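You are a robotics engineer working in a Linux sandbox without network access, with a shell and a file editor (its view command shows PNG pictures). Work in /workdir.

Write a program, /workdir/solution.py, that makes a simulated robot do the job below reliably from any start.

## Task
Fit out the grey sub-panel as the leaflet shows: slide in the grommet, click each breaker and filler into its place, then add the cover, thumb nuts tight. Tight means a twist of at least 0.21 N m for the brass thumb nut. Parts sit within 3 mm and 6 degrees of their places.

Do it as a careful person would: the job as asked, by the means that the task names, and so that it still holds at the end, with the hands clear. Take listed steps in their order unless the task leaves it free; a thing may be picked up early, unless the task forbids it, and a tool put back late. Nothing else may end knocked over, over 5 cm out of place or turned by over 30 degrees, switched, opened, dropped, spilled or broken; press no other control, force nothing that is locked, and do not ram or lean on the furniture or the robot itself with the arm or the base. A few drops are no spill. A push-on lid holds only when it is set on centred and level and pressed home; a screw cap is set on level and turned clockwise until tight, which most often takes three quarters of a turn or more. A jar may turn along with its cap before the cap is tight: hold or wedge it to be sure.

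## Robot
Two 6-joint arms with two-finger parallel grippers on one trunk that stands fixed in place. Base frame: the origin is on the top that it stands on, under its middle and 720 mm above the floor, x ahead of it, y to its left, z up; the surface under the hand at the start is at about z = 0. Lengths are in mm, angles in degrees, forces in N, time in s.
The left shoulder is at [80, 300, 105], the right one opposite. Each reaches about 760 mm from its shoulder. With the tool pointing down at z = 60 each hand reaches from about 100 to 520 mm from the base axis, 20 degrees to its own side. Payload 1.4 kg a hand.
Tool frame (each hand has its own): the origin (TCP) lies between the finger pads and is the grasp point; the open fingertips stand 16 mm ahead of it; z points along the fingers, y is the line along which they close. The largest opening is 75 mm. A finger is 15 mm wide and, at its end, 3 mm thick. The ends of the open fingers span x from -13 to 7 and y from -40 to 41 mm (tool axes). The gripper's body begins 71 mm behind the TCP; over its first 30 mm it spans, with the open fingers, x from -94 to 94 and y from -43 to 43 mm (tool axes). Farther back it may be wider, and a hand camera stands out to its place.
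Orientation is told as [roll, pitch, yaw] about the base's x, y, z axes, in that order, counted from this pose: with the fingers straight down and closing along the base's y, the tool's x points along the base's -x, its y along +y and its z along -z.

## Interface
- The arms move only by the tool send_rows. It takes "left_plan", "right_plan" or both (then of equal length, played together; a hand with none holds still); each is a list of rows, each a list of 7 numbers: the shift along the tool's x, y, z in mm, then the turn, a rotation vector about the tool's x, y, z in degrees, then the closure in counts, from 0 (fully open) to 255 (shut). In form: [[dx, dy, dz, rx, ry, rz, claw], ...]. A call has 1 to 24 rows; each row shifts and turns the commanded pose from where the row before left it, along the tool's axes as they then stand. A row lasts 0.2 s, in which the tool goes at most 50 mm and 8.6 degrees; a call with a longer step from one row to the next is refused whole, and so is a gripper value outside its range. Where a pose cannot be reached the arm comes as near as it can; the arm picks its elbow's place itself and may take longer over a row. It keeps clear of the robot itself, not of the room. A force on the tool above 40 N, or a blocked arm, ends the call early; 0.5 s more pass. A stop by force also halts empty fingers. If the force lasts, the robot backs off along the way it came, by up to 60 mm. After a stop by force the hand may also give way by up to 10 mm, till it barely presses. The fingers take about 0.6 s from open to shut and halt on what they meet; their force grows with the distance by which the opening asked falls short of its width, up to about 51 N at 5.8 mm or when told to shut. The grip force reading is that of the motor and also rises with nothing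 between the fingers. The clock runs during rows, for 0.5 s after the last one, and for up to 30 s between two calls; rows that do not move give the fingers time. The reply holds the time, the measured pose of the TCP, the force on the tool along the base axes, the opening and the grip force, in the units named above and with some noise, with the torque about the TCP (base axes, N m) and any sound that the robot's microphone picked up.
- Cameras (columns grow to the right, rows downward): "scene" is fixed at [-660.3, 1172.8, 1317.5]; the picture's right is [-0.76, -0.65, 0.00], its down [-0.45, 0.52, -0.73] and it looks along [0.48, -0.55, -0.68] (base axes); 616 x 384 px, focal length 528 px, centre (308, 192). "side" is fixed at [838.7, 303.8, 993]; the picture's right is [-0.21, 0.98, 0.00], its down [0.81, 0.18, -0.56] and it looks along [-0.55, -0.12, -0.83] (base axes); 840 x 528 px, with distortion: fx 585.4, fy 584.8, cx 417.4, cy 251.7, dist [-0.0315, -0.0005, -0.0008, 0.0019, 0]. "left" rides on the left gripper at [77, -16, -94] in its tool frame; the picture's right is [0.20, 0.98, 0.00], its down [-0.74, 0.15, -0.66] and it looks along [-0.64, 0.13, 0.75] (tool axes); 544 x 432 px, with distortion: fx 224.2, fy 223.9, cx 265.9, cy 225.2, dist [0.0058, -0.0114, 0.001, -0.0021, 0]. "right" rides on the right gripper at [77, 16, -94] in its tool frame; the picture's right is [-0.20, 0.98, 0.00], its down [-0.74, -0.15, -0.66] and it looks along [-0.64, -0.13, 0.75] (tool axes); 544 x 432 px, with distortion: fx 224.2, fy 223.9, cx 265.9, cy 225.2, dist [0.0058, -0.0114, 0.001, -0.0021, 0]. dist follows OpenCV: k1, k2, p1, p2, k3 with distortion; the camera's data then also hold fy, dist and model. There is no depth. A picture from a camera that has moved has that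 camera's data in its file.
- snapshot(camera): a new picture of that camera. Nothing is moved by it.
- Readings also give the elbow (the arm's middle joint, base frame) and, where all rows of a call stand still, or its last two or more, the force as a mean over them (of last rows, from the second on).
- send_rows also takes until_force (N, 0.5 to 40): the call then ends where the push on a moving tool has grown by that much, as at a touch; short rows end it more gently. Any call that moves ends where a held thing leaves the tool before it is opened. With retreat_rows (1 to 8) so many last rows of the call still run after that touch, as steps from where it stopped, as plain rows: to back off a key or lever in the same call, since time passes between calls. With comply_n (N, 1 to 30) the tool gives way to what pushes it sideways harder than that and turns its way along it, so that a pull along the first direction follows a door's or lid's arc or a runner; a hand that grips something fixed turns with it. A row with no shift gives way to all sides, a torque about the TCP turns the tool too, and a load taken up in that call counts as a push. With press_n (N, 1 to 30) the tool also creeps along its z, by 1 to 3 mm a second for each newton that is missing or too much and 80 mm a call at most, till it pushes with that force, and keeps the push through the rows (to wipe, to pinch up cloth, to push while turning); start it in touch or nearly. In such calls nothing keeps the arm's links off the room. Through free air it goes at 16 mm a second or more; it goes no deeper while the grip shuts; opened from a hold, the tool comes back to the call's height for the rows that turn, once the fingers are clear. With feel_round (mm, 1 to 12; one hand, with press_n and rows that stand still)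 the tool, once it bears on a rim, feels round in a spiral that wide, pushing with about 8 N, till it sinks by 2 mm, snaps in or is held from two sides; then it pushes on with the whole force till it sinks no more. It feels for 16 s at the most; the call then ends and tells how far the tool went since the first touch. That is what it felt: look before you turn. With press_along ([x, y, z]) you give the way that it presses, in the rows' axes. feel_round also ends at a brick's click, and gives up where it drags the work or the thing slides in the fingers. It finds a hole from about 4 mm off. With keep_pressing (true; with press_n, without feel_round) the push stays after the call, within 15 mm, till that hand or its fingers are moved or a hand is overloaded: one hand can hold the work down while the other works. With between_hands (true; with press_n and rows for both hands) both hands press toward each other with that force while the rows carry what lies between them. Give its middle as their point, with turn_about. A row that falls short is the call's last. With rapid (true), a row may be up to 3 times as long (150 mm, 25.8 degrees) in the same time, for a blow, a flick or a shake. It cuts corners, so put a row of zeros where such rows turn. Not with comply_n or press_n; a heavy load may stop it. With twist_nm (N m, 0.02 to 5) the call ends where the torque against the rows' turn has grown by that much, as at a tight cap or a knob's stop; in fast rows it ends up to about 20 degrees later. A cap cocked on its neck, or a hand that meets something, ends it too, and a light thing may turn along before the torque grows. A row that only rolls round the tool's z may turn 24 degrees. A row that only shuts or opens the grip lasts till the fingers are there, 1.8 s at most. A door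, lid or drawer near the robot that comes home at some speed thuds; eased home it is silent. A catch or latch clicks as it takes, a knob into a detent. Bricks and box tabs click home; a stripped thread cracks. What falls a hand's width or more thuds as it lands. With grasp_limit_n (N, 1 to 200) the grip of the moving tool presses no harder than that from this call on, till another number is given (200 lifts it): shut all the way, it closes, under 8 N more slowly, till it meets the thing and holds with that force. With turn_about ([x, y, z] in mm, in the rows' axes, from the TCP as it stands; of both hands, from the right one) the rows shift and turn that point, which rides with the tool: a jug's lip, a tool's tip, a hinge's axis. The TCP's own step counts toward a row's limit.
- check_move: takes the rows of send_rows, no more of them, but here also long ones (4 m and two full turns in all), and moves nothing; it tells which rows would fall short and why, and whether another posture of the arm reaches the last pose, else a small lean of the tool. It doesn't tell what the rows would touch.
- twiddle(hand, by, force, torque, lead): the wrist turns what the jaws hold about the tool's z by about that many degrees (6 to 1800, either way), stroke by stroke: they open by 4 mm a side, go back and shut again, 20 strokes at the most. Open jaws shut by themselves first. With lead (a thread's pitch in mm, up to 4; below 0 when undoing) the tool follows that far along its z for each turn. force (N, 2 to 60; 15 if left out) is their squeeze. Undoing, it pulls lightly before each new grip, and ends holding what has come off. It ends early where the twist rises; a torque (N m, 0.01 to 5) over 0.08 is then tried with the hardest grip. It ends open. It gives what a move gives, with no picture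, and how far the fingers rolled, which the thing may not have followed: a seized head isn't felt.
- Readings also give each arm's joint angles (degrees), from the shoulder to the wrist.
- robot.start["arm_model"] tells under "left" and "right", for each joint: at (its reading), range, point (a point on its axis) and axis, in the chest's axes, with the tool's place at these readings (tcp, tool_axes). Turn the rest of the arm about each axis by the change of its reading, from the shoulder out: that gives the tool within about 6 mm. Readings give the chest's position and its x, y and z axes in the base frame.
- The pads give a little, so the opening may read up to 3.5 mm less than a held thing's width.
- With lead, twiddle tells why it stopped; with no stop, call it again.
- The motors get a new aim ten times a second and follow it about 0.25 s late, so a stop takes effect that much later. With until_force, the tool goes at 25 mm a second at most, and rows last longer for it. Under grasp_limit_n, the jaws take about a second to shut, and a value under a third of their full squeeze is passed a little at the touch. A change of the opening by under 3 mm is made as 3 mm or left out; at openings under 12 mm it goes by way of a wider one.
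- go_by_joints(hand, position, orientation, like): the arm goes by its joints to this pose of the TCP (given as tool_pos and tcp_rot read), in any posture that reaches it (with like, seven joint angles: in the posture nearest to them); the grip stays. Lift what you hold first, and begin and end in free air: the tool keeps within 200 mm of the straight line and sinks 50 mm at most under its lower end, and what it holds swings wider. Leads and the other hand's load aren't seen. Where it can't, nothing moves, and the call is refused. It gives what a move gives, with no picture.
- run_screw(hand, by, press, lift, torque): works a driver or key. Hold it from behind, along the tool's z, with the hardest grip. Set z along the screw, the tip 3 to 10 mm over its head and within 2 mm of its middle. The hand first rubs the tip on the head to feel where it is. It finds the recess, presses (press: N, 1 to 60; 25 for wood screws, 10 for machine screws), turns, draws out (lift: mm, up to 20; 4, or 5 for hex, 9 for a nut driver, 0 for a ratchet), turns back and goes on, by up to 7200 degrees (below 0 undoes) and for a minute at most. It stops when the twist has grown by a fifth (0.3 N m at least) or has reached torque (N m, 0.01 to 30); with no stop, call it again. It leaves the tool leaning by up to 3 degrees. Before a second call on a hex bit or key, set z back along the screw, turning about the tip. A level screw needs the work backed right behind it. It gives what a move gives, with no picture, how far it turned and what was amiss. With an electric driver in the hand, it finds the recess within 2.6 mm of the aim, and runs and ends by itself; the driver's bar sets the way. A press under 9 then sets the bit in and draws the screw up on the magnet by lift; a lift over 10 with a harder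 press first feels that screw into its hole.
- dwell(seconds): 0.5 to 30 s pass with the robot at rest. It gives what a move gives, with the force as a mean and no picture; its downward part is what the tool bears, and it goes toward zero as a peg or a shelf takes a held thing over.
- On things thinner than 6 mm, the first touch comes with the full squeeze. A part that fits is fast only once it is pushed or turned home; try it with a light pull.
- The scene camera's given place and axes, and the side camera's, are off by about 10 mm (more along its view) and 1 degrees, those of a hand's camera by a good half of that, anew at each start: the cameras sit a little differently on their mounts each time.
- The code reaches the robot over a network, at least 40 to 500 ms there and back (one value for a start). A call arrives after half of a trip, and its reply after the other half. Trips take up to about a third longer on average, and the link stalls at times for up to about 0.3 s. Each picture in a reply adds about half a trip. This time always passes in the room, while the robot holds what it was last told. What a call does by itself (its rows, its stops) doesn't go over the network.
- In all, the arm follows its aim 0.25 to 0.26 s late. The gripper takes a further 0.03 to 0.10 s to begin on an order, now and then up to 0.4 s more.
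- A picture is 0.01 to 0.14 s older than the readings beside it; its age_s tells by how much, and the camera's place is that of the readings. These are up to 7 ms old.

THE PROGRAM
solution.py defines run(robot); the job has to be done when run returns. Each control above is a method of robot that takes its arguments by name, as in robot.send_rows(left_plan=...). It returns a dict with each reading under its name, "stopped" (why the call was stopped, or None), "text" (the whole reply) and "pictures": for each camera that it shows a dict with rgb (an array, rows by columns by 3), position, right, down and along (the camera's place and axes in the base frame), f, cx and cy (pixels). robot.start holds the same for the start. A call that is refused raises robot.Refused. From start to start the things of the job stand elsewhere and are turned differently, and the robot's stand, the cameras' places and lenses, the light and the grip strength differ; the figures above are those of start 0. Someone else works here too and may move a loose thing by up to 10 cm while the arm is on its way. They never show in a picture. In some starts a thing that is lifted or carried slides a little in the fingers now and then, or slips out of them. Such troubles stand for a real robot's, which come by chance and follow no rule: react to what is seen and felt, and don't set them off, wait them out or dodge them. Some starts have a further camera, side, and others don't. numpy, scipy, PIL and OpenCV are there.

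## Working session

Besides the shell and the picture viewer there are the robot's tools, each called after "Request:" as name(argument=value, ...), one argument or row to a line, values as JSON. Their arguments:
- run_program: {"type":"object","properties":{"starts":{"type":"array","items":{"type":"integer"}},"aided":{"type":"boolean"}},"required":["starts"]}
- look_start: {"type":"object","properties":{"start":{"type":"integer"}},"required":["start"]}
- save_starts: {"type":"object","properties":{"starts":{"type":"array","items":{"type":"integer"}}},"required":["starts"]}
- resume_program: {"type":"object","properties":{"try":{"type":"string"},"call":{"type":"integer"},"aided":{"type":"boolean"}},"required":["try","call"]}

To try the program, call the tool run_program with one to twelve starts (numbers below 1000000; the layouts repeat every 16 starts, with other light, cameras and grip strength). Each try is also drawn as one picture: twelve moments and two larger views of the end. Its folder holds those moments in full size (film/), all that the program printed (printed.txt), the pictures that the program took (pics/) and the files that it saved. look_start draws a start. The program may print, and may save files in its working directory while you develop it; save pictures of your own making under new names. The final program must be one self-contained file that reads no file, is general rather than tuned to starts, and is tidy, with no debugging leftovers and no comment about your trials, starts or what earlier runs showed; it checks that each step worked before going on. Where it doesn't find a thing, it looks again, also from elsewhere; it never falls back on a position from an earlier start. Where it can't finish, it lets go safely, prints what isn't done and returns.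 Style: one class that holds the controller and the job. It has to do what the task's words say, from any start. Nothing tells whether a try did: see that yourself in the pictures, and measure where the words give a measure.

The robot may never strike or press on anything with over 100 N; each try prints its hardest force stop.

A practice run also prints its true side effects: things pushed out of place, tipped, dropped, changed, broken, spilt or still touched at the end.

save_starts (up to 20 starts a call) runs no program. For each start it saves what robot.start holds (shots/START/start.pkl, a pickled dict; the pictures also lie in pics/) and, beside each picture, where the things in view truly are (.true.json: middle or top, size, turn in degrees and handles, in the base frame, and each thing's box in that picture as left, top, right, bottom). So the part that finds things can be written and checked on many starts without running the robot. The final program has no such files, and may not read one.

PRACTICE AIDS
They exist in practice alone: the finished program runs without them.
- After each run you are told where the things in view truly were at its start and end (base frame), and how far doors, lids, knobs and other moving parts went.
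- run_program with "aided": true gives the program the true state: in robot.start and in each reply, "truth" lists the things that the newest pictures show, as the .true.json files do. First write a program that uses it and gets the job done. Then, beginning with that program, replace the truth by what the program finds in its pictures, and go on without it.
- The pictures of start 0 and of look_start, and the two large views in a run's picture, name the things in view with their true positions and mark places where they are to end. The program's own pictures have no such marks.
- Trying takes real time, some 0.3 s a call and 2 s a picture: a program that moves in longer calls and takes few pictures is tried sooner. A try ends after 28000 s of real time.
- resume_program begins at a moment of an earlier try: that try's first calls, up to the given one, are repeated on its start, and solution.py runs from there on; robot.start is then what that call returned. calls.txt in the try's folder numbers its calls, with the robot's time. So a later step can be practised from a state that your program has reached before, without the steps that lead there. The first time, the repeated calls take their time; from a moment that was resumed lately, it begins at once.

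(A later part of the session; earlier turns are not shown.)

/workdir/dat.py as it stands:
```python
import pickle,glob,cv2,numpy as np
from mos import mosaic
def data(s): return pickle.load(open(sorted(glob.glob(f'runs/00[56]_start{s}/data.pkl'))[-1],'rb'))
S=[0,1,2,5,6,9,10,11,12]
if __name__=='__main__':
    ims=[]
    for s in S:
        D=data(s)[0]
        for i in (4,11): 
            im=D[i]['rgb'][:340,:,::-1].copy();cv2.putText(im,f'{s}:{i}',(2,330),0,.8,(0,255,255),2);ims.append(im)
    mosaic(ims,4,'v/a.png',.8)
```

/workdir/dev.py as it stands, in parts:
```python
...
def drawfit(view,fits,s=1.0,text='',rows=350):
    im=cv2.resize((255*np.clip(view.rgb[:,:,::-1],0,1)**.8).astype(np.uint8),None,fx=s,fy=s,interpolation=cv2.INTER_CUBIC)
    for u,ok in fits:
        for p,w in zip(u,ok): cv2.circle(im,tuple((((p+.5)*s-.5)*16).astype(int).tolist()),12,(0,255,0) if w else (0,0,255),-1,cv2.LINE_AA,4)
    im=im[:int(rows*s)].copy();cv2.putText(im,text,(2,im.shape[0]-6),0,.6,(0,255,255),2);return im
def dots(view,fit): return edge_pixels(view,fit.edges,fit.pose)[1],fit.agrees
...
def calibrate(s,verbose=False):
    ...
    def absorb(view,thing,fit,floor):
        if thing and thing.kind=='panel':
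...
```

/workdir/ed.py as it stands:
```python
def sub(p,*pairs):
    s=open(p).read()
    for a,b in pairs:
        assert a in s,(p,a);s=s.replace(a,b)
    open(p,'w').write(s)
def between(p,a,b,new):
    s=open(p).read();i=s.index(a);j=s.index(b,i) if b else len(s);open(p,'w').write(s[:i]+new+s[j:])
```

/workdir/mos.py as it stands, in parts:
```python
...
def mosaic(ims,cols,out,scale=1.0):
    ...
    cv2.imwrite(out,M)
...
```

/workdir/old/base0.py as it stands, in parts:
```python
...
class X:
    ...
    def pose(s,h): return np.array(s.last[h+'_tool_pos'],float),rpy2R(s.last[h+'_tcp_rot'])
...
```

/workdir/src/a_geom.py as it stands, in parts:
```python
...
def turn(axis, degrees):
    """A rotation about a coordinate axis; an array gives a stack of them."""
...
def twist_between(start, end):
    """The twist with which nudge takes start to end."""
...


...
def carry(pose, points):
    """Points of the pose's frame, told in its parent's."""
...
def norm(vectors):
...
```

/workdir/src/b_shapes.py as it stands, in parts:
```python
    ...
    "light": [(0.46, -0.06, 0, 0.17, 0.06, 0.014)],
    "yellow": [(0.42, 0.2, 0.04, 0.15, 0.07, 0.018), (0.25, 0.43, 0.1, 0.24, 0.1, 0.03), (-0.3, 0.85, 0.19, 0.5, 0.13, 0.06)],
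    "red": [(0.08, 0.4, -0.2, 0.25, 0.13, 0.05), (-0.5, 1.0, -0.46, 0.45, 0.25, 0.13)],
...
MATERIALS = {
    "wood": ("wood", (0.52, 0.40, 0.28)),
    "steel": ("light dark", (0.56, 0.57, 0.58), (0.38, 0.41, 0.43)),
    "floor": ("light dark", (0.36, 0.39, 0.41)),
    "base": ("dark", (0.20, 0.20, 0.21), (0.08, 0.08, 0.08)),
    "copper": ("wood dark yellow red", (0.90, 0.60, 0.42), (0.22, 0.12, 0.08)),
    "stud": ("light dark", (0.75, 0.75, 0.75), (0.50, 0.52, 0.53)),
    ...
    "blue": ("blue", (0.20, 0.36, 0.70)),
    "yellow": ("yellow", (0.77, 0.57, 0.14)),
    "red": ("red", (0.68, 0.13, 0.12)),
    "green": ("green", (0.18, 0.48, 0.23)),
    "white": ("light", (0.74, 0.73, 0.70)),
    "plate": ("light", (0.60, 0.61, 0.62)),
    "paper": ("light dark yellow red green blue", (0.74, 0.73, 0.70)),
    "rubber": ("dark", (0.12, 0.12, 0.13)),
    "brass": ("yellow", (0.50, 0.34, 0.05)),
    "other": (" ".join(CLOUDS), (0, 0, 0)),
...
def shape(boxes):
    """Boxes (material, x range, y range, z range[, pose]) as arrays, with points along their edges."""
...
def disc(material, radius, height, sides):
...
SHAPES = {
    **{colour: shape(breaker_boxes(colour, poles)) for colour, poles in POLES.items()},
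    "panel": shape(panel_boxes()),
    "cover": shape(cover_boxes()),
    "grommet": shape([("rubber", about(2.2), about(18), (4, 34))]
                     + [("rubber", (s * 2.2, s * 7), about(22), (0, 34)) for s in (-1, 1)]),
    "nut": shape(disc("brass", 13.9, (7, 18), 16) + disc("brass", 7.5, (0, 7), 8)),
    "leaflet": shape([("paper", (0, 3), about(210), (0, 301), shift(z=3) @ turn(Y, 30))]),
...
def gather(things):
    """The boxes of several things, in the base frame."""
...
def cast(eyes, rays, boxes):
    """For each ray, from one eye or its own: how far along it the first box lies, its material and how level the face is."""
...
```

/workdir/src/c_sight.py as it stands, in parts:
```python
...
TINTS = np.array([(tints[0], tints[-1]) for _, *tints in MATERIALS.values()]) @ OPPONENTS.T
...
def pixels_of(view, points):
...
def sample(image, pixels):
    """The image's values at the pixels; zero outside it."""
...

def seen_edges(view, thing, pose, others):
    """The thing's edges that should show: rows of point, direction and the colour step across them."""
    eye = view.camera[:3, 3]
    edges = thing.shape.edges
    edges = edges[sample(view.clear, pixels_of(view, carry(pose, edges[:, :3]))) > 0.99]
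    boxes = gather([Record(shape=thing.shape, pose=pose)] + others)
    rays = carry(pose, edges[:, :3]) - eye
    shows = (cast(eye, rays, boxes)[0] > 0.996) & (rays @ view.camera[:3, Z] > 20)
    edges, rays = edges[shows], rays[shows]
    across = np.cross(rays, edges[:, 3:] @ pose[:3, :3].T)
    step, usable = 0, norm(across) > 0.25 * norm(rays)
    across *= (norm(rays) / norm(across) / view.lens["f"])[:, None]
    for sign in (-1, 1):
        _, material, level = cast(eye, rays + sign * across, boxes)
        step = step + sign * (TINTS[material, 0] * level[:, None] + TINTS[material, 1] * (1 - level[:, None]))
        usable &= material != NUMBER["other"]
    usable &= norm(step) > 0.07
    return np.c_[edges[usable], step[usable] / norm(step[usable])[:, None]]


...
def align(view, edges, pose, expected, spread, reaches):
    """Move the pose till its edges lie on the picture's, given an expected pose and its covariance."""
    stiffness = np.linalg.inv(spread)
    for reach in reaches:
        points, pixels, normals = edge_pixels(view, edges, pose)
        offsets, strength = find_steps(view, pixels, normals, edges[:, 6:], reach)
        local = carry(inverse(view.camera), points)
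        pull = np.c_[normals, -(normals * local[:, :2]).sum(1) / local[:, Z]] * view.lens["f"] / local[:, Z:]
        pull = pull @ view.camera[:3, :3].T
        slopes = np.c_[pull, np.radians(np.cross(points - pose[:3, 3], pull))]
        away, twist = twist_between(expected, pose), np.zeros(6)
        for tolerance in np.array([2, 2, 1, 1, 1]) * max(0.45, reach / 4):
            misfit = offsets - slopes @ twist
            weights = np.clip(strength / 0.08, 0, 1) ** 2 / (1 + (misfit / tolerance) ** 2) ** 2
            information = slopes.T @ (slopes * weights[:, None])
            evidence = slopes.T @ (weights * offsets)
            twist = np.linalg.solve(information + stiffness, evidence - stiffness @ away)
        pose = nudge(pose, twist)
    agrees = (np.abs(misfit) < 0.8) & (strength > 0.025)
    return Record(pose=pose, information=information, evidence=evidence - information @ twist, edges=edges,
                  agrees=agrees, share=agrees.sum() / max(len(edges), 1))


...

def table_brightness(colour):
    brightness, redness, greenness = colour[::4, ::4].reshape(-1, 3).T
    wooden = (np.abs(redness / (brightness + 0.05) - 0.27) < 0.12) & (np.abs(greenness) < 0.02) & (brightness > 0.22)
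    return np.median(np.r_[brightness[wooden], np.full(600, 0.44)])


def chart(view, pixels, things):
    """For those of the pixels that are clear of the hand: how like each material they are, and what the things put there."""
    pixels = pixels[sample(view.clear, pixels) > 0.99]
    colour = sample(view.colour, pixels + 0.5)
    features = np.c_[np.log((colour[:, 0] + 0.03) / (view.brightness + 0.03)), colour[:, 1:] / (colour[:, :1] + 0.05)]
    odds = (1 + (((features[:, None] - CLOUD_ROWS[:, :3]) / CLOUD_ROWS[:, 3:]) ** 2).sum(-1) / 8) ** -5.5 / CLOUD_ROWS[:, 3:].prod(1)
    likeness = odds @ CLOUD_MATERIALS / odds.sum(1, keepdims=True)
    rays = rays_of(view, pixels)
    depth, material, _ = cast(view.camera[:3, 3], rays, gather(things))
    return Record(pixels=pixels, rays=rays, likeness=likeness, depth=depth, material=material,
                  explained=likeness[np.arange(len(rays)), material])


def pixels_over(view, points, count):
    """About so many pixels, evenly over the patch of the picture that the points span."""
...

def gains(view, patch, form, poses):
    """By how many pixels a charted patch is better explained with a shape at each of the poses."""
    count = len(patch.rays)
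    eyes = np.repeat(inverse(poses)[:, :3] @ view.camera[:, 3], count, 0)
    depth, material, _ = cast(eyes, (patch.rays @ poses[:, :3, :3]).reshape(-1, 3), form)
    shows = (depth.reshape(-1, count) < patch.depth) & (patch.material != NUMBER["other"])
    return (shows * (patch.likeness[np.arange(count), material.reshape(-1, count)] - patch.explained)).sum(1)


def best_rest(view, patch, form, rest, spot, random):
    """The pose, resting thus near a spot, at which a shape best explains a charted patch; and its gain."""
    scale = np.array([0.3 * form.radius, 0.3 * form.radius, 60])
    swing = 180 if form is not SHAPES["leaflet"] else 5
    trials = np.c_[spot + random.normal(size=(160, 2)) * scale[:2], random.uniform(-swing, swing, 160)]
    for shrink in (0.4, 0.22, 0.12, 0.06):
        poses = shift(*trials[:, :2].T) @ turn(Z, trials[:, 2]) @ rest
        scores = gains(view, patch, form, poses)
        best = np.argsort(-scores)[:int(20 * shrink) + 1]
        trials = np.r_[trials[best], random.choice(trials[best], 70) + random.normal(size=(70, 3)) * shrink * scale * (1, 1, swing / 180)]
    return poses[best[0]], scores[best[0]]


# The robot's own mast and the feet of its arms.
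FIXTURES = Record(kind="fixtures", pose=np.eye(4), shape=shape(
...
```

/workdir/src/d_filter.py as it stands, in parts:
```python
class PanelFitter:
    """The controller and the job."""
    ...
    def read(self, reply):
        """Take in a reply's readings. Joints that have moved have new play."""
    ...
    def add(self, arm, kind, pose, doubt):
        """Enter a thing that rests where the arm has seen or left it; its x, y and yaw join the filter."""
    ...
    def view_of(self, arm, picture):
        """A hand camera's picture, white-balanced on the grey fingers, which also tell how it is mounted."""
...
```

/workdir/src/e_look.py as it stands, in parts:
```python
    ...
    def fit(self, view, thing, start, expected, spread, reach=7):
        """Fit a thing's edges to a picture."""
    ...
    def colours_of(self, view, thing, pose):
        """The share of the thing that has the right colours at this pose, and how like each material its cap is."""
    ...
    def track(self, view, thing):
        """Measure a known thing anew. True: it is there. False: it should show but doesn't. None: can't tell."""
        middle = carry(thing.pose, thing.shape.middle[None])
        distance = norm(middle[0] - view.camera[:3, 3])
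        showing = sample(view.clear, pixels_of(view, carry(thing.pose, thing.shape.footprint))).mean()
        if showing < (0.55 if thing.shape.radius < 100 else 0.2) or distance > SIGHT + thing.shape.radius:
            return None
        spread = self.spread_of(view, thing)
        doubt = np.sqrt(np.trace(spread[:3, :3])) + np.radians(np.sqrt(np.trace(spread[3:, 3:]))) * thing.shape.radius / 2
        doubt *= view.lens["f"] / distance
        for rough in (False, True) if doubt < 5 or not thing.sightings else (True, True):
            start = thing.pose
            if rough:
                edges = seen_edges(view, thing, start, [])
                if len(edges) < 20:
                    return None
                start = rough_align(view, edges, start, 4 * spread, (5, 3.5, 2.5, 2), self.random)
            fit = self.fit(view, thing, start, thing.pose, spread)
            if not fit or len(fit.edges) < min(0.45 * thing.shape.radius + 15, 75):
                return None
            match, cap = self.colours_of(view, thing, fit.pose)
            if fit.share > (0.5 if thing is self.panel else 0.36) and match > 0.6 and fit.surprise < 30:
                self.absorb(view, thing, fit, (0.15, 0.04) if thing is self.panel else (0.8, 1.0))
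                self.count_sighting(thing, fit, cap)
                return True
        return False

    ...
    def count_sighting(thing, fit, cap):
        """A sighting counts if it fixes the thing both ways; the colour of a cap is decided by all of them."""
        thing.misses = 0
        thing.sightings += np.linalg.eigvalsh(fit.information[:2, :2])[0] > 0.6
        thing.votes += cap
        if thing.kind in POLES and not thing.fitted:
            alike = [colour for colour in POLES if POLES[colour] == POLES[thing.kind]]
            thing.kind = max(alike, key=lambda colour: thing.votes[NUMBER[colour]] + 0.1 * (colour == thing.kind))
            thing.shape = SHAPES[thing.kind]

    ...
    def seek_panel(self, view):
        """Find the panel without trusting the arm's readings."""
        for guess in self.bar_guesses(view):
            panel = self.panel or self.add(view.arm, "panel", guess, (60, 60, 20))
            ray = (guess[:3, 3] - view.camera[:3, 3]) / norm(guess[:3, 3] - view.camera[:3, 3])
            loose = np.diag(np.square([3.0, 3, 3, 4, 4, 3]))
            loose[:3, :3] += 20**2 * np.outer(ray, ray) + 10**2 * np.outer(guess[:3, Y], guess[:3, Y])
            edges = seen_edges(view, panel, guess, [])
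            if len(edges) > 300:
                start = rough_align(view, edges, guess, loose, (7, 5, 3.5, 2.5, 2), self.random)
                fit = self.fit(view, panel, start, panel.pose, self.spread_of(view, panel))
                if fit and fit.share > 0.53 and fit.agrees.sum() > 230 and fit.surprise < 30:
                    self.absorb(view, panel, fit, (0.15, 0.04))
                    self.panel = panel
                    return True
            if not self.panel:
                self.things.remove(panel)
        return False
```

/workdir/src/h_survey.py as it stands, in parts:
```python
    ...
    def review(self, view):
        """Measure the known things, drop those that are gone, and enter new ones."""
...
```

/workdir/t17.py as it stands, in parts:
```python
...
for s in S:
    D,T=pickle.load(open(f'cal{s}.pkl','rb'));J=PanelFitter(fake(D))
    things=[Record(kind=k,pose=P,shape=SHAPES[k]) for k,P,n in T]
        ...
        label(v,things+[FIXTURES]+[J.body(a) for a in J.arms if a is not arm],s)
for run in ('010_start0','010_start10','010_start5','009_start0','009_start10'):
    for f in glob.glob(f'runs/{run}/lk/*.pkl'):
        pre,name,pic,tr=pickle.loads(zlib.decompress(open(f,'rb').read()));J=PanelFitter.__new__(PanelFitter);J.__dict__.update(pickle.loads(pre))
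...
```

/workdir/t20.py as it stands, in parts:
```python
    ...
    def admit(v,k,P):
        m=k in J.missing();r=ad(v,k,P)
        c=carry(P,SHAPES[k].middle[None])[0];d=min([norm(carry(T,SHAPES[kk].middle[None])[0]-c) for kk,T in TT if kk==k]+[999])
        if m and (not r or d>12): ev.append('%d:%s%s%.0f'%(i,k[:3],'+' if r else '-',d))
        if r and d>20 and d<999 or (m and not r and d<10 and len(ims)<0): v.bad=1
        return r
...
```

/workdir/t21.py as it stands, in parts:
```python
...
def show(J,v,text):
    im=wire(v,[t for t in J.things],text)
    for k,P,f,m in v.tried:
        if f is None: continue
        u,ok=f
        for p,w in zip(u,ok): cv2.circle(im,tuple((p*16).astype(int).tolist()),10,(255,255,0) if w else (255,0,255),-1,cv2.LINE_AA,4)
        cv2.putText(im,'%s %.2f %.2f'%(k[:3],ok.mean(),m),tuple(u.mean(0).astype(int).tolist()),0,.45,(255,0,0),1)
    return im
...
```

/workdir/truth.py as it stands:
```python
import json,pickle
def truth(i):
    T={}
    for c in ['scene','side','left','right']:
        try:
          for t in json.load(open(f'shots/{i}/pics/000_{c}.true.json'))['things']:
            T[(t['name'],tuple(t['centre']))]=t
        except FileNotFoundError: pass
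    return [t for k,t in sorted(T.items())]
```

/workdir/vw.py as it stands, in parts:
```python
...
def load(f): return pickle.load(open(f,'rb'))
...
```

View /workdir/v/a.png

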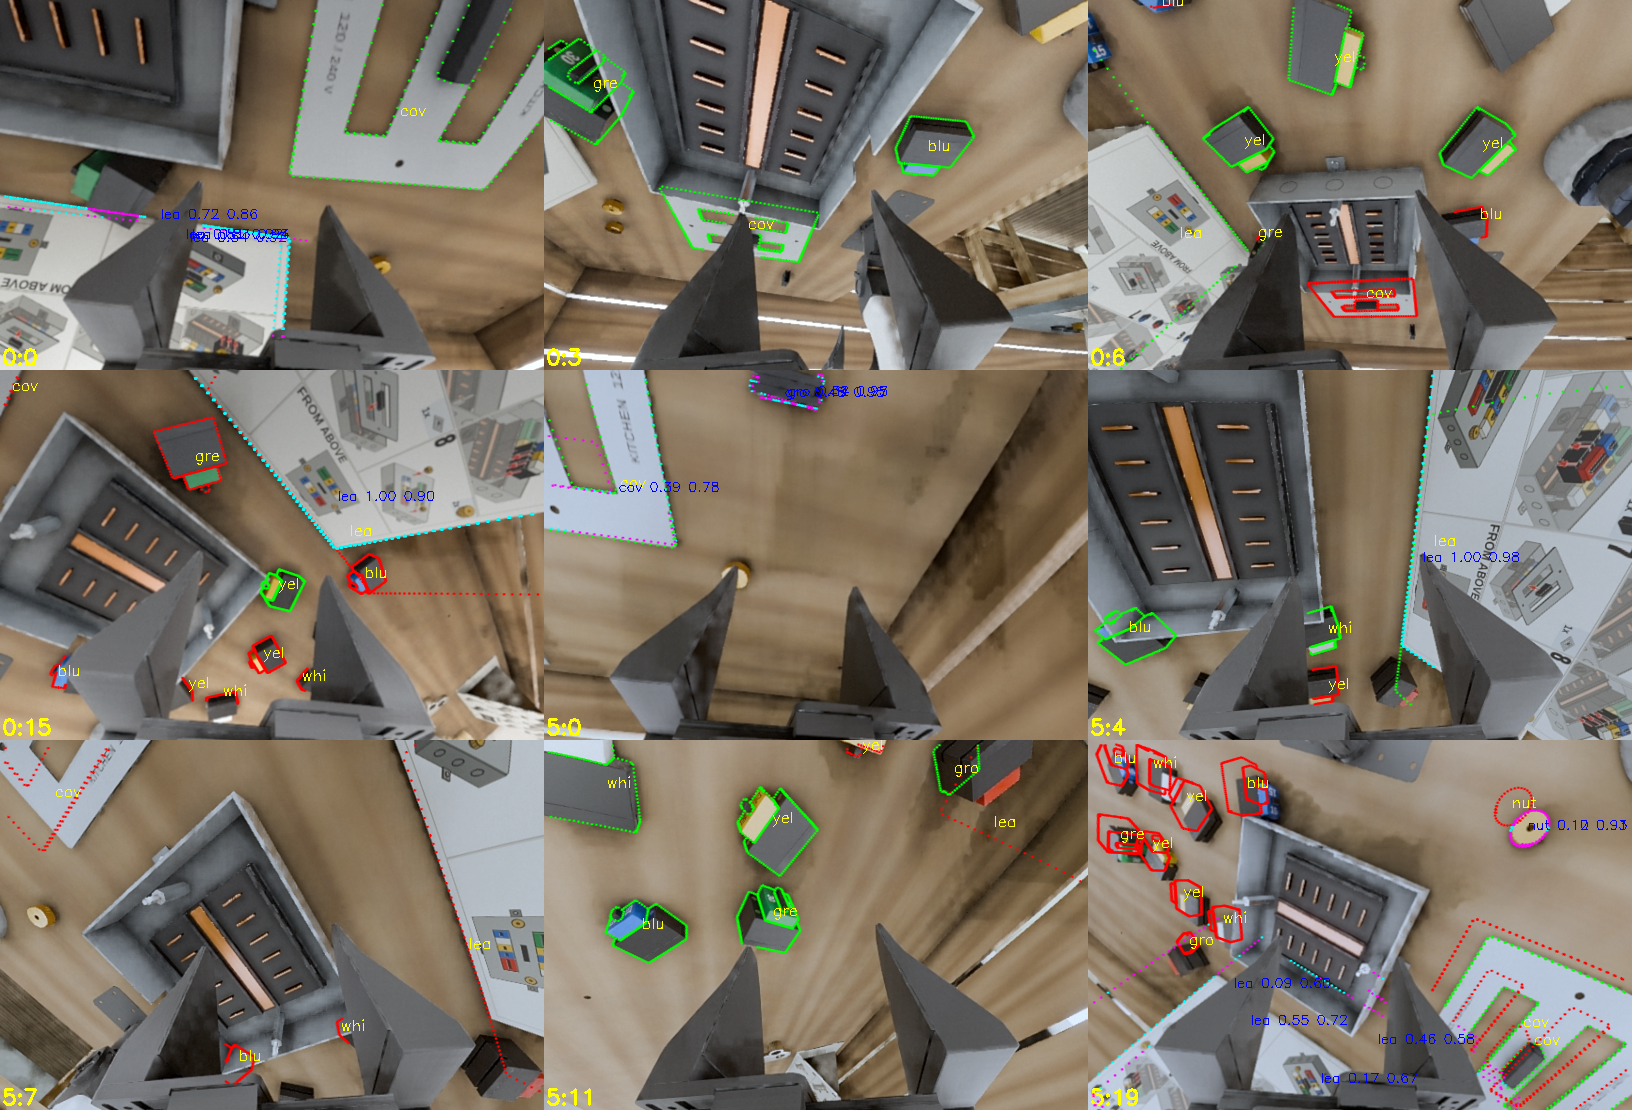

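```bash
cd /workdir; export OMP_NUM_THREADS=1 OPENBLAS_NUM_THREADS=1; python3 - <<'E'
from ed import *
p='src/c_sight.py'
s=open(p).read()
# move the chart helpers ahead of seen_edges
i=s.index('def table_brightness');j=s.index('def gains(');blk=s[i:j];s=s[:i]+s[j:]
k=s.index('def seen_edges');s=s[:k]+blk+s[k:];open(p,'w').write(s)
sub(p,('''    depth, material, _ = cast(view.camera[:3, 3], rays, gather(things))
    return Record(pixels=pixels, rays=rays, likeness=likeness, depth=depth, material=material,
''','''    depth, material, level = cast(view.camera[:3, 3], rays, gather(things))
    return Record(pixels=pixels, rays=rays, colour=colour, likeness=likeness, depth=depth, material=material, level=level,
'''),
('''def seen_edges(view, thing, pose, others):''','''def local_tints(view, things):
    """The colour of each material, on tops and on sides, in the part of the picture that shows the first thing."""
    patch = chart(view, pixels_over(view, carry(things[0].pose, things[0].shape.corners), 600), things)
    weights = np.eye(len(MATERIALS))[patch.material, :, None] * (patch.explained * [patch.level, 1 - patch.level]).T[:, None]
    return (np.einsum("nmk,nc->mkc", weights, patch.colour) + 4 * TINTS) / (weights.sum(0)[..., None] + 4)


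def seen_edges(view, thing, pose, others):'''),
('''    boxes = gather([Record(shape=thing.shape, pose=pose)] + others)
''','''    things = [Record(shape=thing.shape, pose=pose)] + others
    boxes, tints = gather(things), TINTS if thing.kind == "panel" else local_tints(view, things)
'''),
('(TINTS[material, 0] * level[:, None] + TINTS[material, 1] * (1 - level[:, None]))','(tints[material, 0] * level[:, None] + tints[material, 1] * (1 - level[:, None]))'),
('''    return Record(pose=pose, information=information, evidence=evidence - information @ twist, edges=edges,
                  agrees=agrees, share=agrees.sum() / max(len(edges), 1))''','''    bearings = np.radians(np.arange(0, 180, 15))
    holding = (slopes[:, :2] @ [np.cos(bearings), np.sin(bearings)] / norm(slopes[:, :2])[:, None].clip(1e-6)) ** 4
    firm = (agrees * np.clip(strength / 0.1, 0, 1)) @ holding
    return Record(pose=pose, information=information, evidence=evidence - information @ twist, edges=edges, agrees=agrees,
                  share=agrees.sum() / max(len(edges), 1), support=((firm + 1) / (holding.sum(0) + 2)).min(), hold=firm.min())'''))
sub('src/b_shapes.py',('(0.50, 0.34, 0.05)','(0.62, 0.43, 0.10)'))
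E
cat > t22.py <<'E'
from dev import *
R={};ims=[]
for s in S:
    D,T=pickle.load(open(f'cal{s}.pkl','rb'));J,_=calibrate(s)
    TT=[J.add(J.arms[0],k,P,(2,2,1)) for k,P,n in T[1:]]
    for i,d in enumerate(D):
        J.read(d['read']);arm=J.arms[d['hand']=='left'];v=J.view_of(arm,d);v.camera=d['camera'];fs=[]
        for t in TT:
            if sample(v.clear,pixels_of(v,carry(t.pose,t.shape.footprint))).mean()<(.55 if t.shape.radius<100 else .15) or norm(carry(t.pose,t.shape.middle[None])[0]-v.camera[:3,3])>350+t.shape.radius: continue
            f=J.fit(v,t,t.pose,t.pose,np.diag(np.square([2,2,1,.3,.3,2.])))
            if f and len(f.edges)>20:
                w=twist_between(t.pose,f.pose);R.setdefault(t.kind,[]).append((f.share,f.support,f.hold,J.colours_of(v,t,f.pose)[0],norm(w[:2]),abs(w[5]),len(f.edges)))
                if f.support<.3 and t.kind not in('leaflet',):
                    im=drawfit(v,[dots(v,f)],2,rows=432);c=(dots(v,f)[0].mean(0)*2).astype(int).clip(90,(998,774));im=im[c[1]-90:c[1]+90,c[0]-90:c[0]+90].copy();cv2.putText(im,'%s %.2f %.2f'%(t.kind[:3],f.share,f.support),(2,14),0,.5,(0,255,255));ims.append(im)
for k,r in R.items():
    r=np.array(r);print(k,len(r),*['%s %s'%(n,np.percentile(r[:,j],[10,50,90] if j in(4,5) else [5,20,50])) for j,n in enumerate(['share','sup','hold','match','xy','yaw','n'])])
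print(len(ims));mosaic(ims[::len(ims)//32+1],8,'v/a.png')
E
python3 t22.py
```

```text
green 52 share [0.53 0.61 0.76] sup [0.27 0.39 0.52] hold [ 8.38 16.07 20.94] match [0.71 0.78 0.85] xy [0.28 0.86 2.61] yaw [0.06 0.32 0.69] n [ 94.15 146.6  201.5 ]
cover 109 share [0.56 0.71 0.85] sup [0.02 0.61 0.77] hold [ 0.   13.16 33.21] match [0.85 0.89 0.93] xy [0.21 0.58 1.72] yaw [0.03 0.08 0.28] n [ 78.4 110.8 216. ]
leaflet 89 share [0.81 0.93 0.97] sup [0.49 0.67 0.85] hold [0.   2.5  7.09] match [0.92 0.95 0.97] xy [1.17 2.66 4.81] yaw [0.07 0.33 0.82] n [34.4 49.  71. ]
blue 129 share [0.19 0.67 0.81] sup [0.09 0.41 0.6 ] hold [ 2.75 15.59 24.37] match [0.5  0.83 0.89] xy [0.34 1.02 3.24] yaw [0.05 0.24 0.65] n [113.2 141.6 174. ]
yellow 132 share [0.65 0.73 0.86] sup [0.37 0.49 0.61] hold [ 7.25 15.65 24.13] match [0.74 0.84 0.89] xy [0.31 0.76 1.89] yaw [0.03 0.2  0.54] n [ 71.  133.2 174. ]
white 67 share [0.61 0.71 0.88] sup [0.33 0.44 0.63] hold [10.29 15.2  22.67] match [0.69 0.83 0.89] xy [0.29 0.74 1.71] yaw [0.03 0.16 0.49] n [ 93.9 120.2 159. ]
red 27 share [0.22 0.71 0.76] sup [0.08 0.35 0.58] hold [ 7.04 13.61 26.75] match [0.54 0.78 0.86] xy [0.67 1.31 3.32] yaw [0.05 0.18 0.62] n [143.5 207.2 227. ]
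nut 52 share [0.49 0.6  0.68] sup [0.3  0.42 0.49] hold [ 5.94 10.88 12.98] match [0.23 0.74 0.92] xy [0.22 0.75 2.1 ] yaw [0.01 0.1  0.34] n [44.2 75.6 86.5]
grommet 32 share [0.56 0.67 0.76] sup [0.25 0.3  0.46] hold [1.33 1.75 3.23] match [0.87 0.89 0.92] xy [0.3  0.69 1.29] yaw [0.08 0.34 1.3 ] n [41.5 66.8 87. ]
52
```

View /workdir/v/a.png

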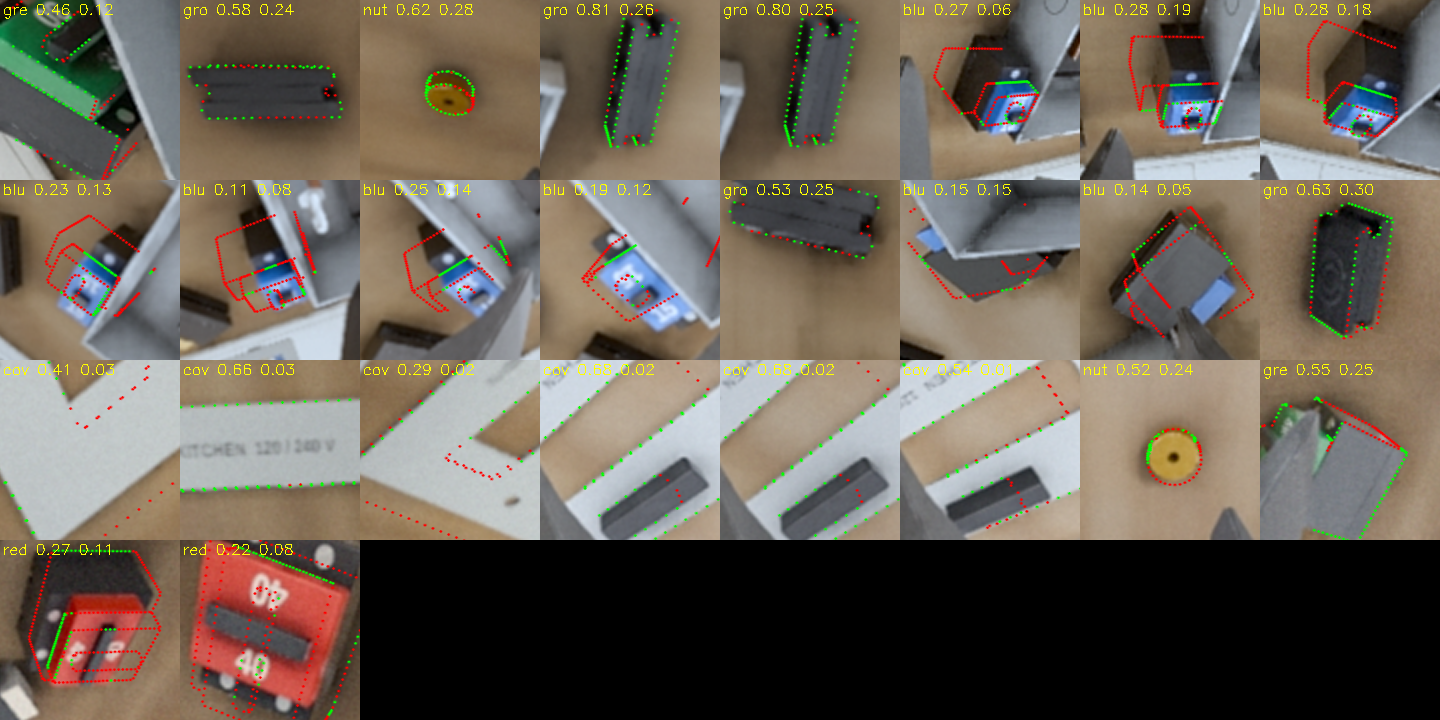

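```bash
cd /workdir; export OMP_NUM_THREADS=1 OPENBLAS_NUM_THREADS=1; python3 - <<'E'
from ed import *
p='src/b_shapes.py'
sub(p,('''    "yellow": [(0.42''','''    "glare": [(0.55, 0.07, 0.015, 0.15, 0.04, 0.014)],
    "yellow": [(0.42'''),('"yellow": ("yellow",','"yellow": ("yellow glare",'),('"white": ("light",','"white": ("light glare",'),('"brass": ("yellow",','"brass": ("yellow glare",'),
('"plate": ("light",','"plate": ("light glare",'),('"paper": ("light dark','"paper": ("light glare dark'),('"copper": ("wood dark','"copper": ("wood dark glare'),('"light dark",','"light glare dark",'))
p='src/e_look.py'
sub(p,('''            if fit.share > (0.5 if thing is self.panel else 0.36) and match > 0.6 and fit.surprise < 30:
                self.absorb(view, thing, fit, (0.15, 0.04) if thing is self.panel else (0.8, 1.0))
''','''            share, support, floor = FIT_STANDARDS.get(thing.kind, FIT_STANDARDS["part"])
            if fit.share > share and fit.support > support and match > 0.55 and fit.surprise < 30:
                self.absorb(view, thing, fit, floor)
'''),('thing.sightings += np.linalg.eigvalsh(fit.information[:2, :2])[0] > 0.6','thing.sightings += fit.hold > (1 if thing.shape.radius < 100 else 3)'),
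('len(fit.edges) < min(0.45 * thing.shape.radius + 15, 75)','len(fit.edges) < (300 if thing is self.panel else 30)'),
('(0.55 if thing.shape.radius < 100 else 0.2)','(0.55 if thing.shape.radius < 100 else 0.15)'),
('self.absorb(view, panel, fit, (0.15, 0.04))','self.absorb(view, panel, fit, FIT_STANDARDS["panel"][2])'))
sub('src/e_look.py',('(300 if thing','(100 if thing'))
sub('src/c_sight.py',("# The robot's own mast",'''# What a fit needs to be believed: the share of its edges that agree, in all and in its weakest direction;
# and its own error in place and in turn.
FIT_STANDARDS = {"panel": (0.5, 0.2, (0.15, 0.04)), "cover": (0.6, 0.42, (0.6, 0.4)), "leaflet": (0.75, 0.5, (6, 2)),
                 "part": (0.45, 0.21, (0.8, 1.0))}

# The robot's own mast'''))
E
cat > t23.py <<'E'
from dev import *
import zlib
V=[]
for s in S:
    D,T=pickle.load(open(f'cal{s}.pkl','rb'));J,_=calibrate(s)
    for i,d in enumerate(D):
        J.read(d['read']);arm=J.arms[d['hand']=='left'];v=J.view_of(arm,d);v.camera=d['camera']
        for k,P,n in T:
            if k=='nut' and sample(v.clear,pixels_of(v,carry(P,SHAPES[k].footprint))).mean()>.99 and norm(P[:3,3]-v.camera[:3,3])<330: V.append((J,v,P))
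for run in ('010_start0','010_start10'):
    for f in glob.glob(f'runs/{run}/lk/*.pkl'):
        pre,name,pic,tr=pickle.loads(zlib.decompress(open(f,'rb').read()));J=PanelFitter.__new__(PanelFitter);J.__dict__.update(pickle.loads(pre))
        arm=J.arms[name=='left'];v=J.view_of(arm,pic);T=J.things;J.things=[]
        for t in T:
            if t.kind=='nut' and not t.fitted and sample(v.clear,pixels_of(v,carry(t.pose,t.shape.footprint))).mean()>.9 and norm(t.pose[:3,3]-v.camera[:3,3])<200: V.append((J,v,t.pose))
print(len(V));ims=[]
for r,z0,z1 in ((13.9,7,18),(13.5,7,18),(13.1,7,18),(13.5,6,18),(13.5,8,18),(13.5,7,17),(13.5,6,17)):
    t=Record(number=-1,kind='nut',shape=shape(disc("brass",r,(z0,z1),16)+disc("brass",7.5,(0,z0),8)));R=[]
    for J,v,P in V:
        J.things=[];f=J.fit(v,t,P,P,np.diag(np.square([4,4,.5,.3,.3,2.])))
        if f:
            near=norm(P[:3,3]-v.camera[:3,3])<200;R.append((f.share,f.support,J.colours_of(v,t,f.pose)[0],near))
            if (r,z0,z1)==(13.5,7,18) and (near or R[-1][2]<.6):
                im=drawfit(v,[dots(v,f)],3,rows=432);c=(dots(v,f)[0].mean(0)*3).astype(int).clip(100,(1532,1196));im=im[c[1]-100:c[1]+100,c[0]-100:c[0]+100].copy();cv2.putText(im,'%.2f %.2f %.2f'%R[-1][:3],(2,14),0,.5,(0,255,255));ims.append(im)
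    R=np.array(R);print(r,z0,z1,R[R[:,3]==0].mean(0),R[R[:,3]==1].mean(0),np.percentile(R[:,2],[5,20]))
mosaic(ims[:16],8,'v/a.png')
E
python3 t23.py
```

```text
40
13.9 7 18 [0.67 0.49 0.84 0.  ] [0.44 0.31 0.76 1.  ] [0.37 0.68]
13.5 7 18 [0.77 0.62 0.86 0.  ] [0.48 0.34 0.79 1.  ] [0.38 0.73]
13.1 7 18 [0.76 0.62 0.87 0.  ] [0.41 0.27 0.79 1.  ] [0.4  0.74]
13.5 6 18 [0.78 0.63 0.86 0.  ] [0.47 0.35 0.78 1.  ] [0.38 0.72]
13.5 8 18 [0.75 0.6  0.87 0.  ] [0.45 0.31 0.78 1.  ] [0.39 0.73]
13.5 7 17 [0.75 0.6  0.87 0.  ] [0.43 0.3  0.79 1.  ] [0.39 0.75]
13.5 6 17 [0.78 0.63 0.87 0.  ] [0.47 0.33 0.79 1.  ] [0.39 0.74]
```

View /workdir/v/a.png

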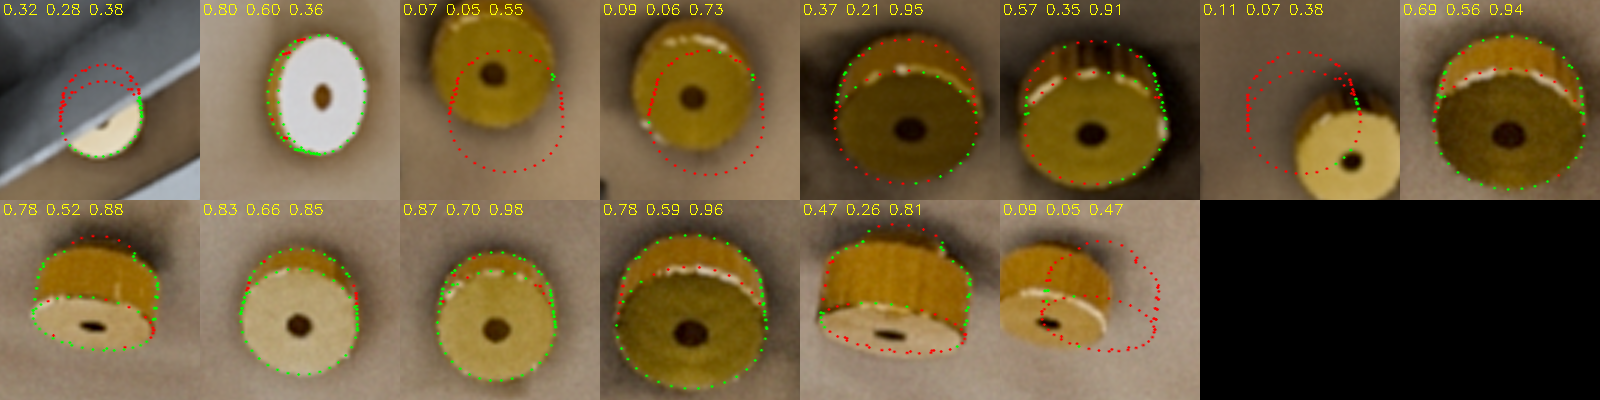

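```bash
cd /workdir; export OMP_NUM_THREADS=1 OPENBLAS_NUM_THREADS=1; python3 - <<'E'
from ed import *
sub('src/b_shapes.py',('disc("brass", 13.9, (7, 18), 16) + disc("brass", 7.5, (0, 7), 8)','disc("brass", 13.4, (6.5, 18), 16) + disc("brass", 6.5, (0, 6.5), 6)'),('"brass": ("yellow glare",','"brass": ("yellow glare light",'))
sub('t20.py',("if m and (not r or d>12)","if m and (not r and d<12 or r and d>25)"),('if r and d>20 and d<999','if r and d>25'))
E
(python3 t20.py 0 5 2 6 > o1.txt &  python3 t20.py 1 9 10 11 12 > o2.txt; wait); cat o1.txt o2.txt
```

```text
0 26 cpu 21 missing ['red', 'white', 'nut'] 
    blu5/0:7 blu5/0:8 blu9/0:4 cov11/0:10 gre8/0:7 gro2/0:232 lea4/0:11 nut1/0:13 nut2/0:11 red1/0:7 whi1/0:2 whi1/0:569 whi2/0:6 yel2/0:3 yel3/0:0 yel5/0:5 
    0:gro+246 1:whi-8 1:whi-6 3:yel-1 3:yel-2 3:yel-1 4:yel-2 4:yel-1 4:yel-1 5:yel-1 5:yel-0 6:whi-4 18:lea-5 18:lea-11 23:whi+574 23:whi+568
5 29 cpu 40 missing ['blue', 'cover', 'leaflet', 'nut'] 
    blu1/0:6 blu2/0:11 blu4/0:3 cov1/0:18 cov1/1:33 cov3/3:23 gre4/0:11 gro3/0:512 nut1/0:24 nut1/0:26 nut2/0:27 nut2/1:38 red3/0:10 whi3/0:7 whi3/0:8 yel4/0:6 yel5/0:8 yel5/0:9 
    0:cov+27 1:lea-3 1:lea-9 1:lea-11 6:yel-6 6:yel-4 7:cov-6 7:cov-6 19:cov+26 19:nut+27 19:gro+512 20:cov+30 20:nut+27 25:nut+37 26:cov+38 27:cov+35 27:nut+25 28:cov+29
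2 29 cpu 35 missing ['red', 'yellow'] 
    blu13/0:7 blu14/0:8 blu8/0:11 cov5/0:5 gre10/0:6 gro3/0:10 lea14/0:11 nut2/0:9 nut3/0:8 whi4/0:7 whi4/0:9 yel10/0:9 yel5/0:9 
    0:lea-7 2:yel-11
6 26 cpu 18 missing ['blue', 'white', 'nut'] 
    blu2/0:2 blu5/0:12 cov11/0:14 gre7/0:9 gro3/0:15 lea11/0:14 nut1/0:11 nut4/0:18 red2/0:12 whi1/0:6 whi4/0:9 yel4/0:8 yel5/0:9 yel6/0:10 
    0:lea-3 0:lea-4 0:lea-4 0:lea-6 2:lea+33 2:gre-8 6:whi-7 6:whi-3 7:blu-3 8:red-12 8:red-10 8:red-9
1 27 cpu 20 missing ['leaflet', 'nut'] 
    blu2/0:11 blu3/0:7 blu4/0:8 cov13/0:8 gre3/0:7 gro4/0:3 lea3/2:999 nut1/0:5 nut2/0:10 red2/0:8 whi3/0:13 whi3/0:8 yel6/0:10 yel6/0:5 yel7/0:7 
    1:gre-6 1:gre-7 1:gre-7 1:gre-8 2:gre-10 2:gre-10 2:gre-11 3:gre-11 3:gre-12 3:gre-11 5:lea+999 9:gre-7 9:gre-5 9:gre-3 11:gro-12 11:gro-5 17:gro-6 17:gro-4 23:nut-8 23:nut-4
9 28 cpu 20 missing ['yellow', 'white', 'grommet'] 
    blu2/0:23 blu3/0:22 blu4/0:24 cov15/0:10 gre5/0:23 lea13/0:999 nut2/0:15 nut4/0:6 red5/0:27 whi2/0:28 whi3/2:25 yel3/0:27 yel3/0:28 
    0:cov-11 0:cov-8 0:cov-11 3:cov-4 3:lea+999 8:red+25 8:yel+25 8:yel+30 10:whi+27 13:gro-7
10 27 cpu 16 missing [] 
    blu2/0:11 blu2/0:4 blu6/0:10 cov8/0:11 gre5/0:7 gro2/0:11 lea5/0:11 nut2/0:15 nut3/0:7 red4/0:1 whi3/0:8 whi4/0:8 yel5/0:5 yel6/0:10 yel8/0:8 
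    0:cov+26 0:gre-6 0:gre-7 0:lea-11 2:blu-7 2:yel-10 2:blu-10 2:yel-11 3:blu-8 3:yel-10 3:blu-7 5:lea+38 17:nut-8 17:nut-10 17:gro-10
11 28 cpu 10 missing ['nut'] 
    blu3/0:4 blu4/0:6 blu4/0:7 cov10/0:7 gre3/0:6 gro5/0:6 lea9/0:999 nut4/0:6 red4/0:5 whi3/0:6 whi4/0:5 yel2/0:6 yel3/0:6 yel3/0:7 
    0:cov-11 0:cov-10 1:yel+104 2:lea+999 2:whi-7 23:nut-8
12 29 cpu 37 missing ['blue', 'yellow'] 
    blu1/0:13 blu5/0:13 cov16/0:6 gre2/0:16 gro3/0:7 lea15/0:14 nut5/0:10 nut5/0:7 red2/0:14 whi3/0:13 whi6/0:11 yel8/0:5 yel9/0:7 
    0:gro-7 1:gre+35 2:whi+183 5:whi+245 6:whi+218 9:yel-12 9:yel-11 23:yel-8
```

```bash
cd /workdir; export OMP_NUM_THREADS=1 OPENBLAS_NUM_THREADS=1; python3 t21.py 0:0,3,23 5:1,7,19 11:1 12:2,5
```

```text
(no output)
```

View /workdir/v/a.png

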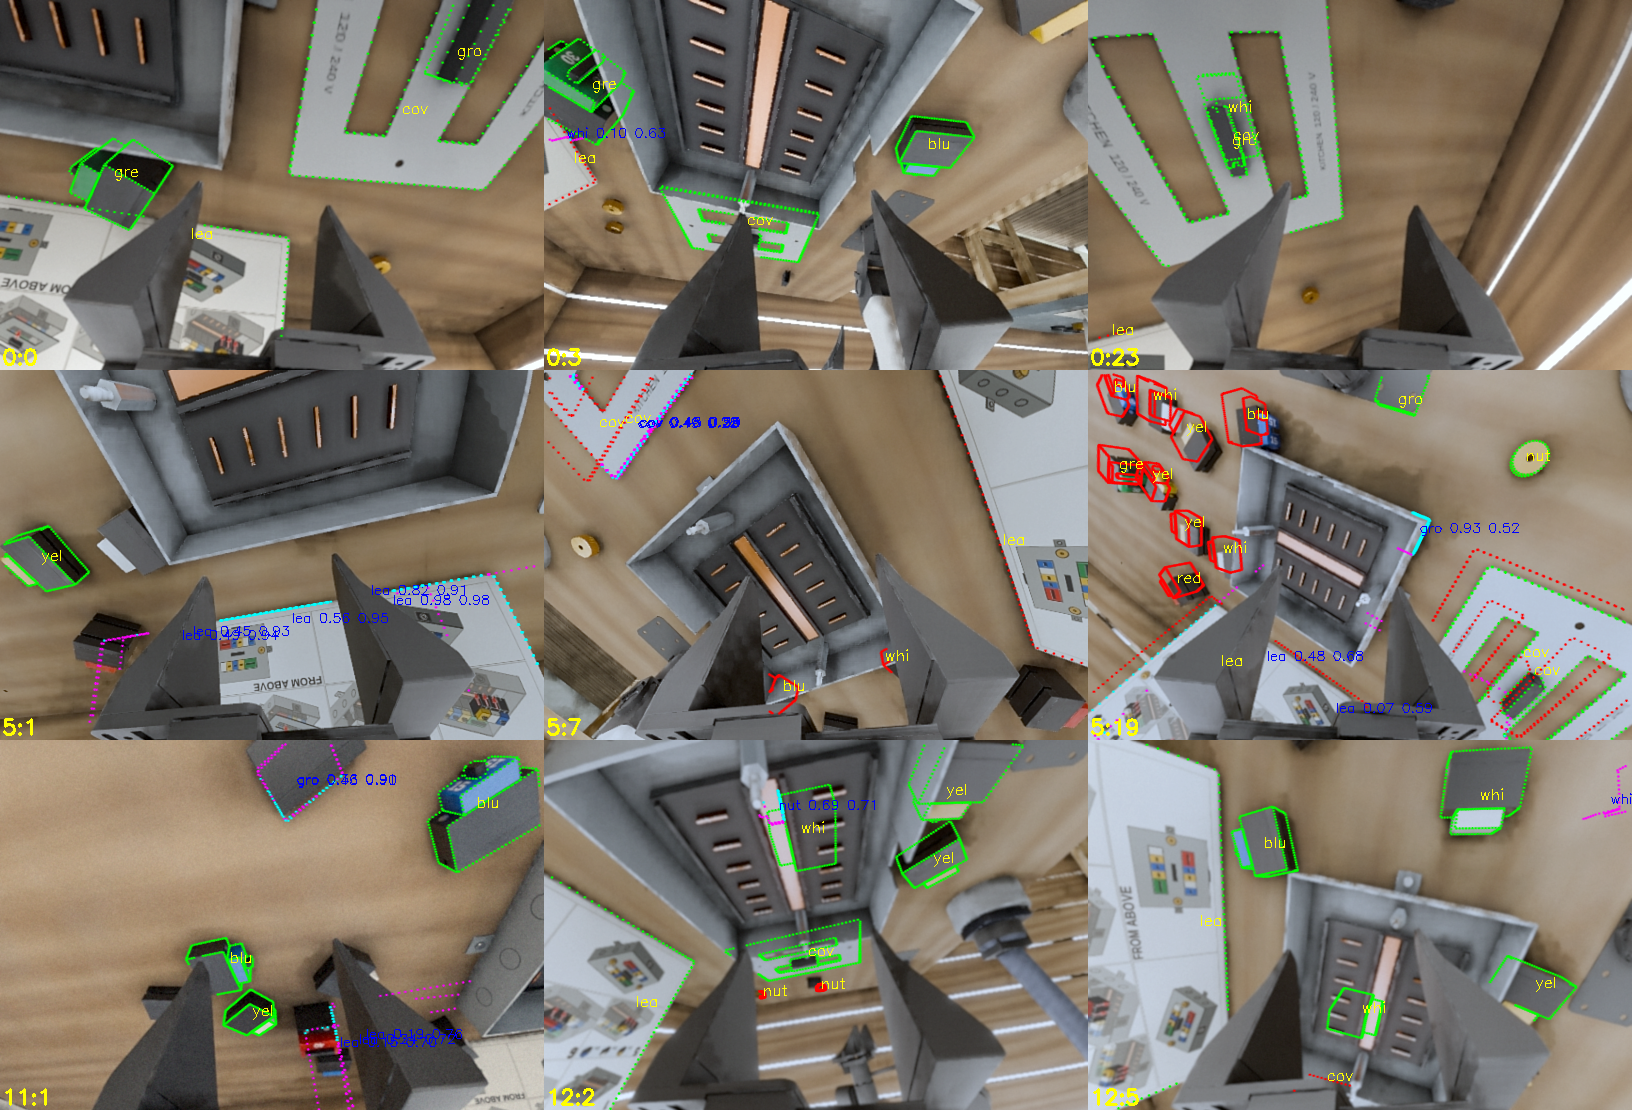

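```bash
cd /workdir; export OMP_NUM_THREADS=1 OPENBLAS_NUM_THREADS=1; python3 - <<'E'
from ed import *
p='src/c_sight.py'
sub(p,('''    """By how many pixels a charted patch is better explained with a shape at each of the poses."""''','''    """By how many pixels a charted patch is better explained with a shape at each of the poses, and how many it takes up."""'''),
('- patch.explained)).sum(1)','- patch.explained)).sum(1), shows.sum(1)'),
('scores = gains(view','scores, sizes = gains(view'),
('return poses[best[0]], scores[best[0]]','return poses[best[0]], scores[best[0]] * (scores[best[0]] > 0.42 * sizes[best[0]])'),
('best explains a charted patch; and its gain."""','best explains a charted patch; and its gain, if marked."""'))
E
cat > t24.py <<'E'
from dev import *
s=5;J,D=calibrate(s,True);print([d['hand'][0] for d in D])
ab=J.absorb
def absorb(view,thing,fit,floor):
    e=J.arms[1].errors[:6].copy();w=twist_between(thing.pose,fit.pose) if thing else 0;ab(view,thing,fit,floor)
    if thing and (abs(J.arms[1].errors[:6]-e).max()>.08 or thing.kind=='panel' and i>15): print(i,view.arm.name[0],thing.kind,'%.2f %.2f %.0f'%(fit.share,fit.support,fit.surprise),w,J.arms[1].errors[:6]-e)
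J.absorb=absorb
for i,d in enumerate(D):
    J.read(d['read']);arm=J.arms[d['hand']=='left'];v=J.view_of(arm,d);J.track(v,J.panel);v.found=[];J.review(v)
E
python3 t24.py
```

```text
5 r2.5/0.7 r4.6/0.3 r0.7/0.1 r0.3/0.2 r1.1/0.1 r1.7/0.2 r1.1/0.2 r2.1/0.2 r0.9/0.0 r2.7/0.4 r0.9/0.1 r0.5/0.2 l35.4/2.2
   [ 294.69 -264.  ] [-1.19  0.53 -0.12  0.06 -0.16 -1.7 ] [ 2.95 -0.57  2.12  2.1   0.17 -3.84] [2.08 0.09 0.14 0.67 0.24 0.55]
['l', 'r', 'r', 'r', 'r', 'r', 'r', 'r', 'r', 'r', 'r', 'r', 'r', 'r', 'r', 'r', 'r', 'r', 'r', 'l', 'l', 'l', 'l', 'l', 'l', 'l', 'l', 'l', 'l']
0 l cover 0.62 0.60 4 [-8.54  0.4  -1.77  0.22 -0.09 -5.01] [ 0.02  0.45 -0.73  0.4  -0.17 -0.22]
11 r white 0.65 0.31 2 [-0.99  2.02  0.    0.09  0.04  0.05] [-0.   -0.07  0.13 -0.07 -0.    0.04]
14 r green 0.82 0.50 2 [-1.07  1.54 -0.59  0.02  0.05 -0.03] [-0.   -0.06  0.13 -0.08 -0.    0.04]
16 r panel 0.56 0.45 0 [-0.3   0.3   0.24 -0.05  0.06  0.02] [ 0.    0.   -0.01  0.   -0.   -0.  ]
17 r panel 0.68 0.54 0 [ 0.03 -0.18  0.22  0.01  0.05 -0.14] [ 0.    0.01 -0.   -0.   -0.   -0.01]
19 l cover 0.86 0.83 4 [-1.99  1.97  1.3   0.18 -0.6   1.02] [ 0.02 -0.01  0.11 -0.08 -0.09  0.  ]
20 l panel 0.54 0.36 0 [-0.58 -0.52  0.49 -0.09  0.14  0.01] [-0.   -0.02  0.01 -0.02  0.04 -0.  ]
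21 l cover 0.94 0.88 10 [ 2.34  4.94  0.2   0.54 -0.14 -0.06] [-0.14 -0.31  0.53 -0.28 -0.26  0.18]
24 l cover 0.71 0.61 10 [ 2.8   2.23  2.63  0.7  -0.43 -0.67] [-0.02 -0.3   0.59 -0.48 -0.35  0.1 ]
26 l nut 0.63 0.48 9 [-3.84 -3.56 -1.87 -0.09  0.34 -0.14] [-0.05 -0.1   0.01 -0.12  0.03  0.08]
27 l cover 0.68 0.58 6 [ 2.28  2.35 -2.62  0.23  0.32 -1.1 ] [-0.06 -0.05 -0.29  0.11 -0.04  0.07]
28 l cover 0.92 0.86 24 [ 3.56 -6.73 -6.59  0.77  0.95  0.17] [ 0.   -0.24 -0.58  0.23  0.04 -0.08]
```

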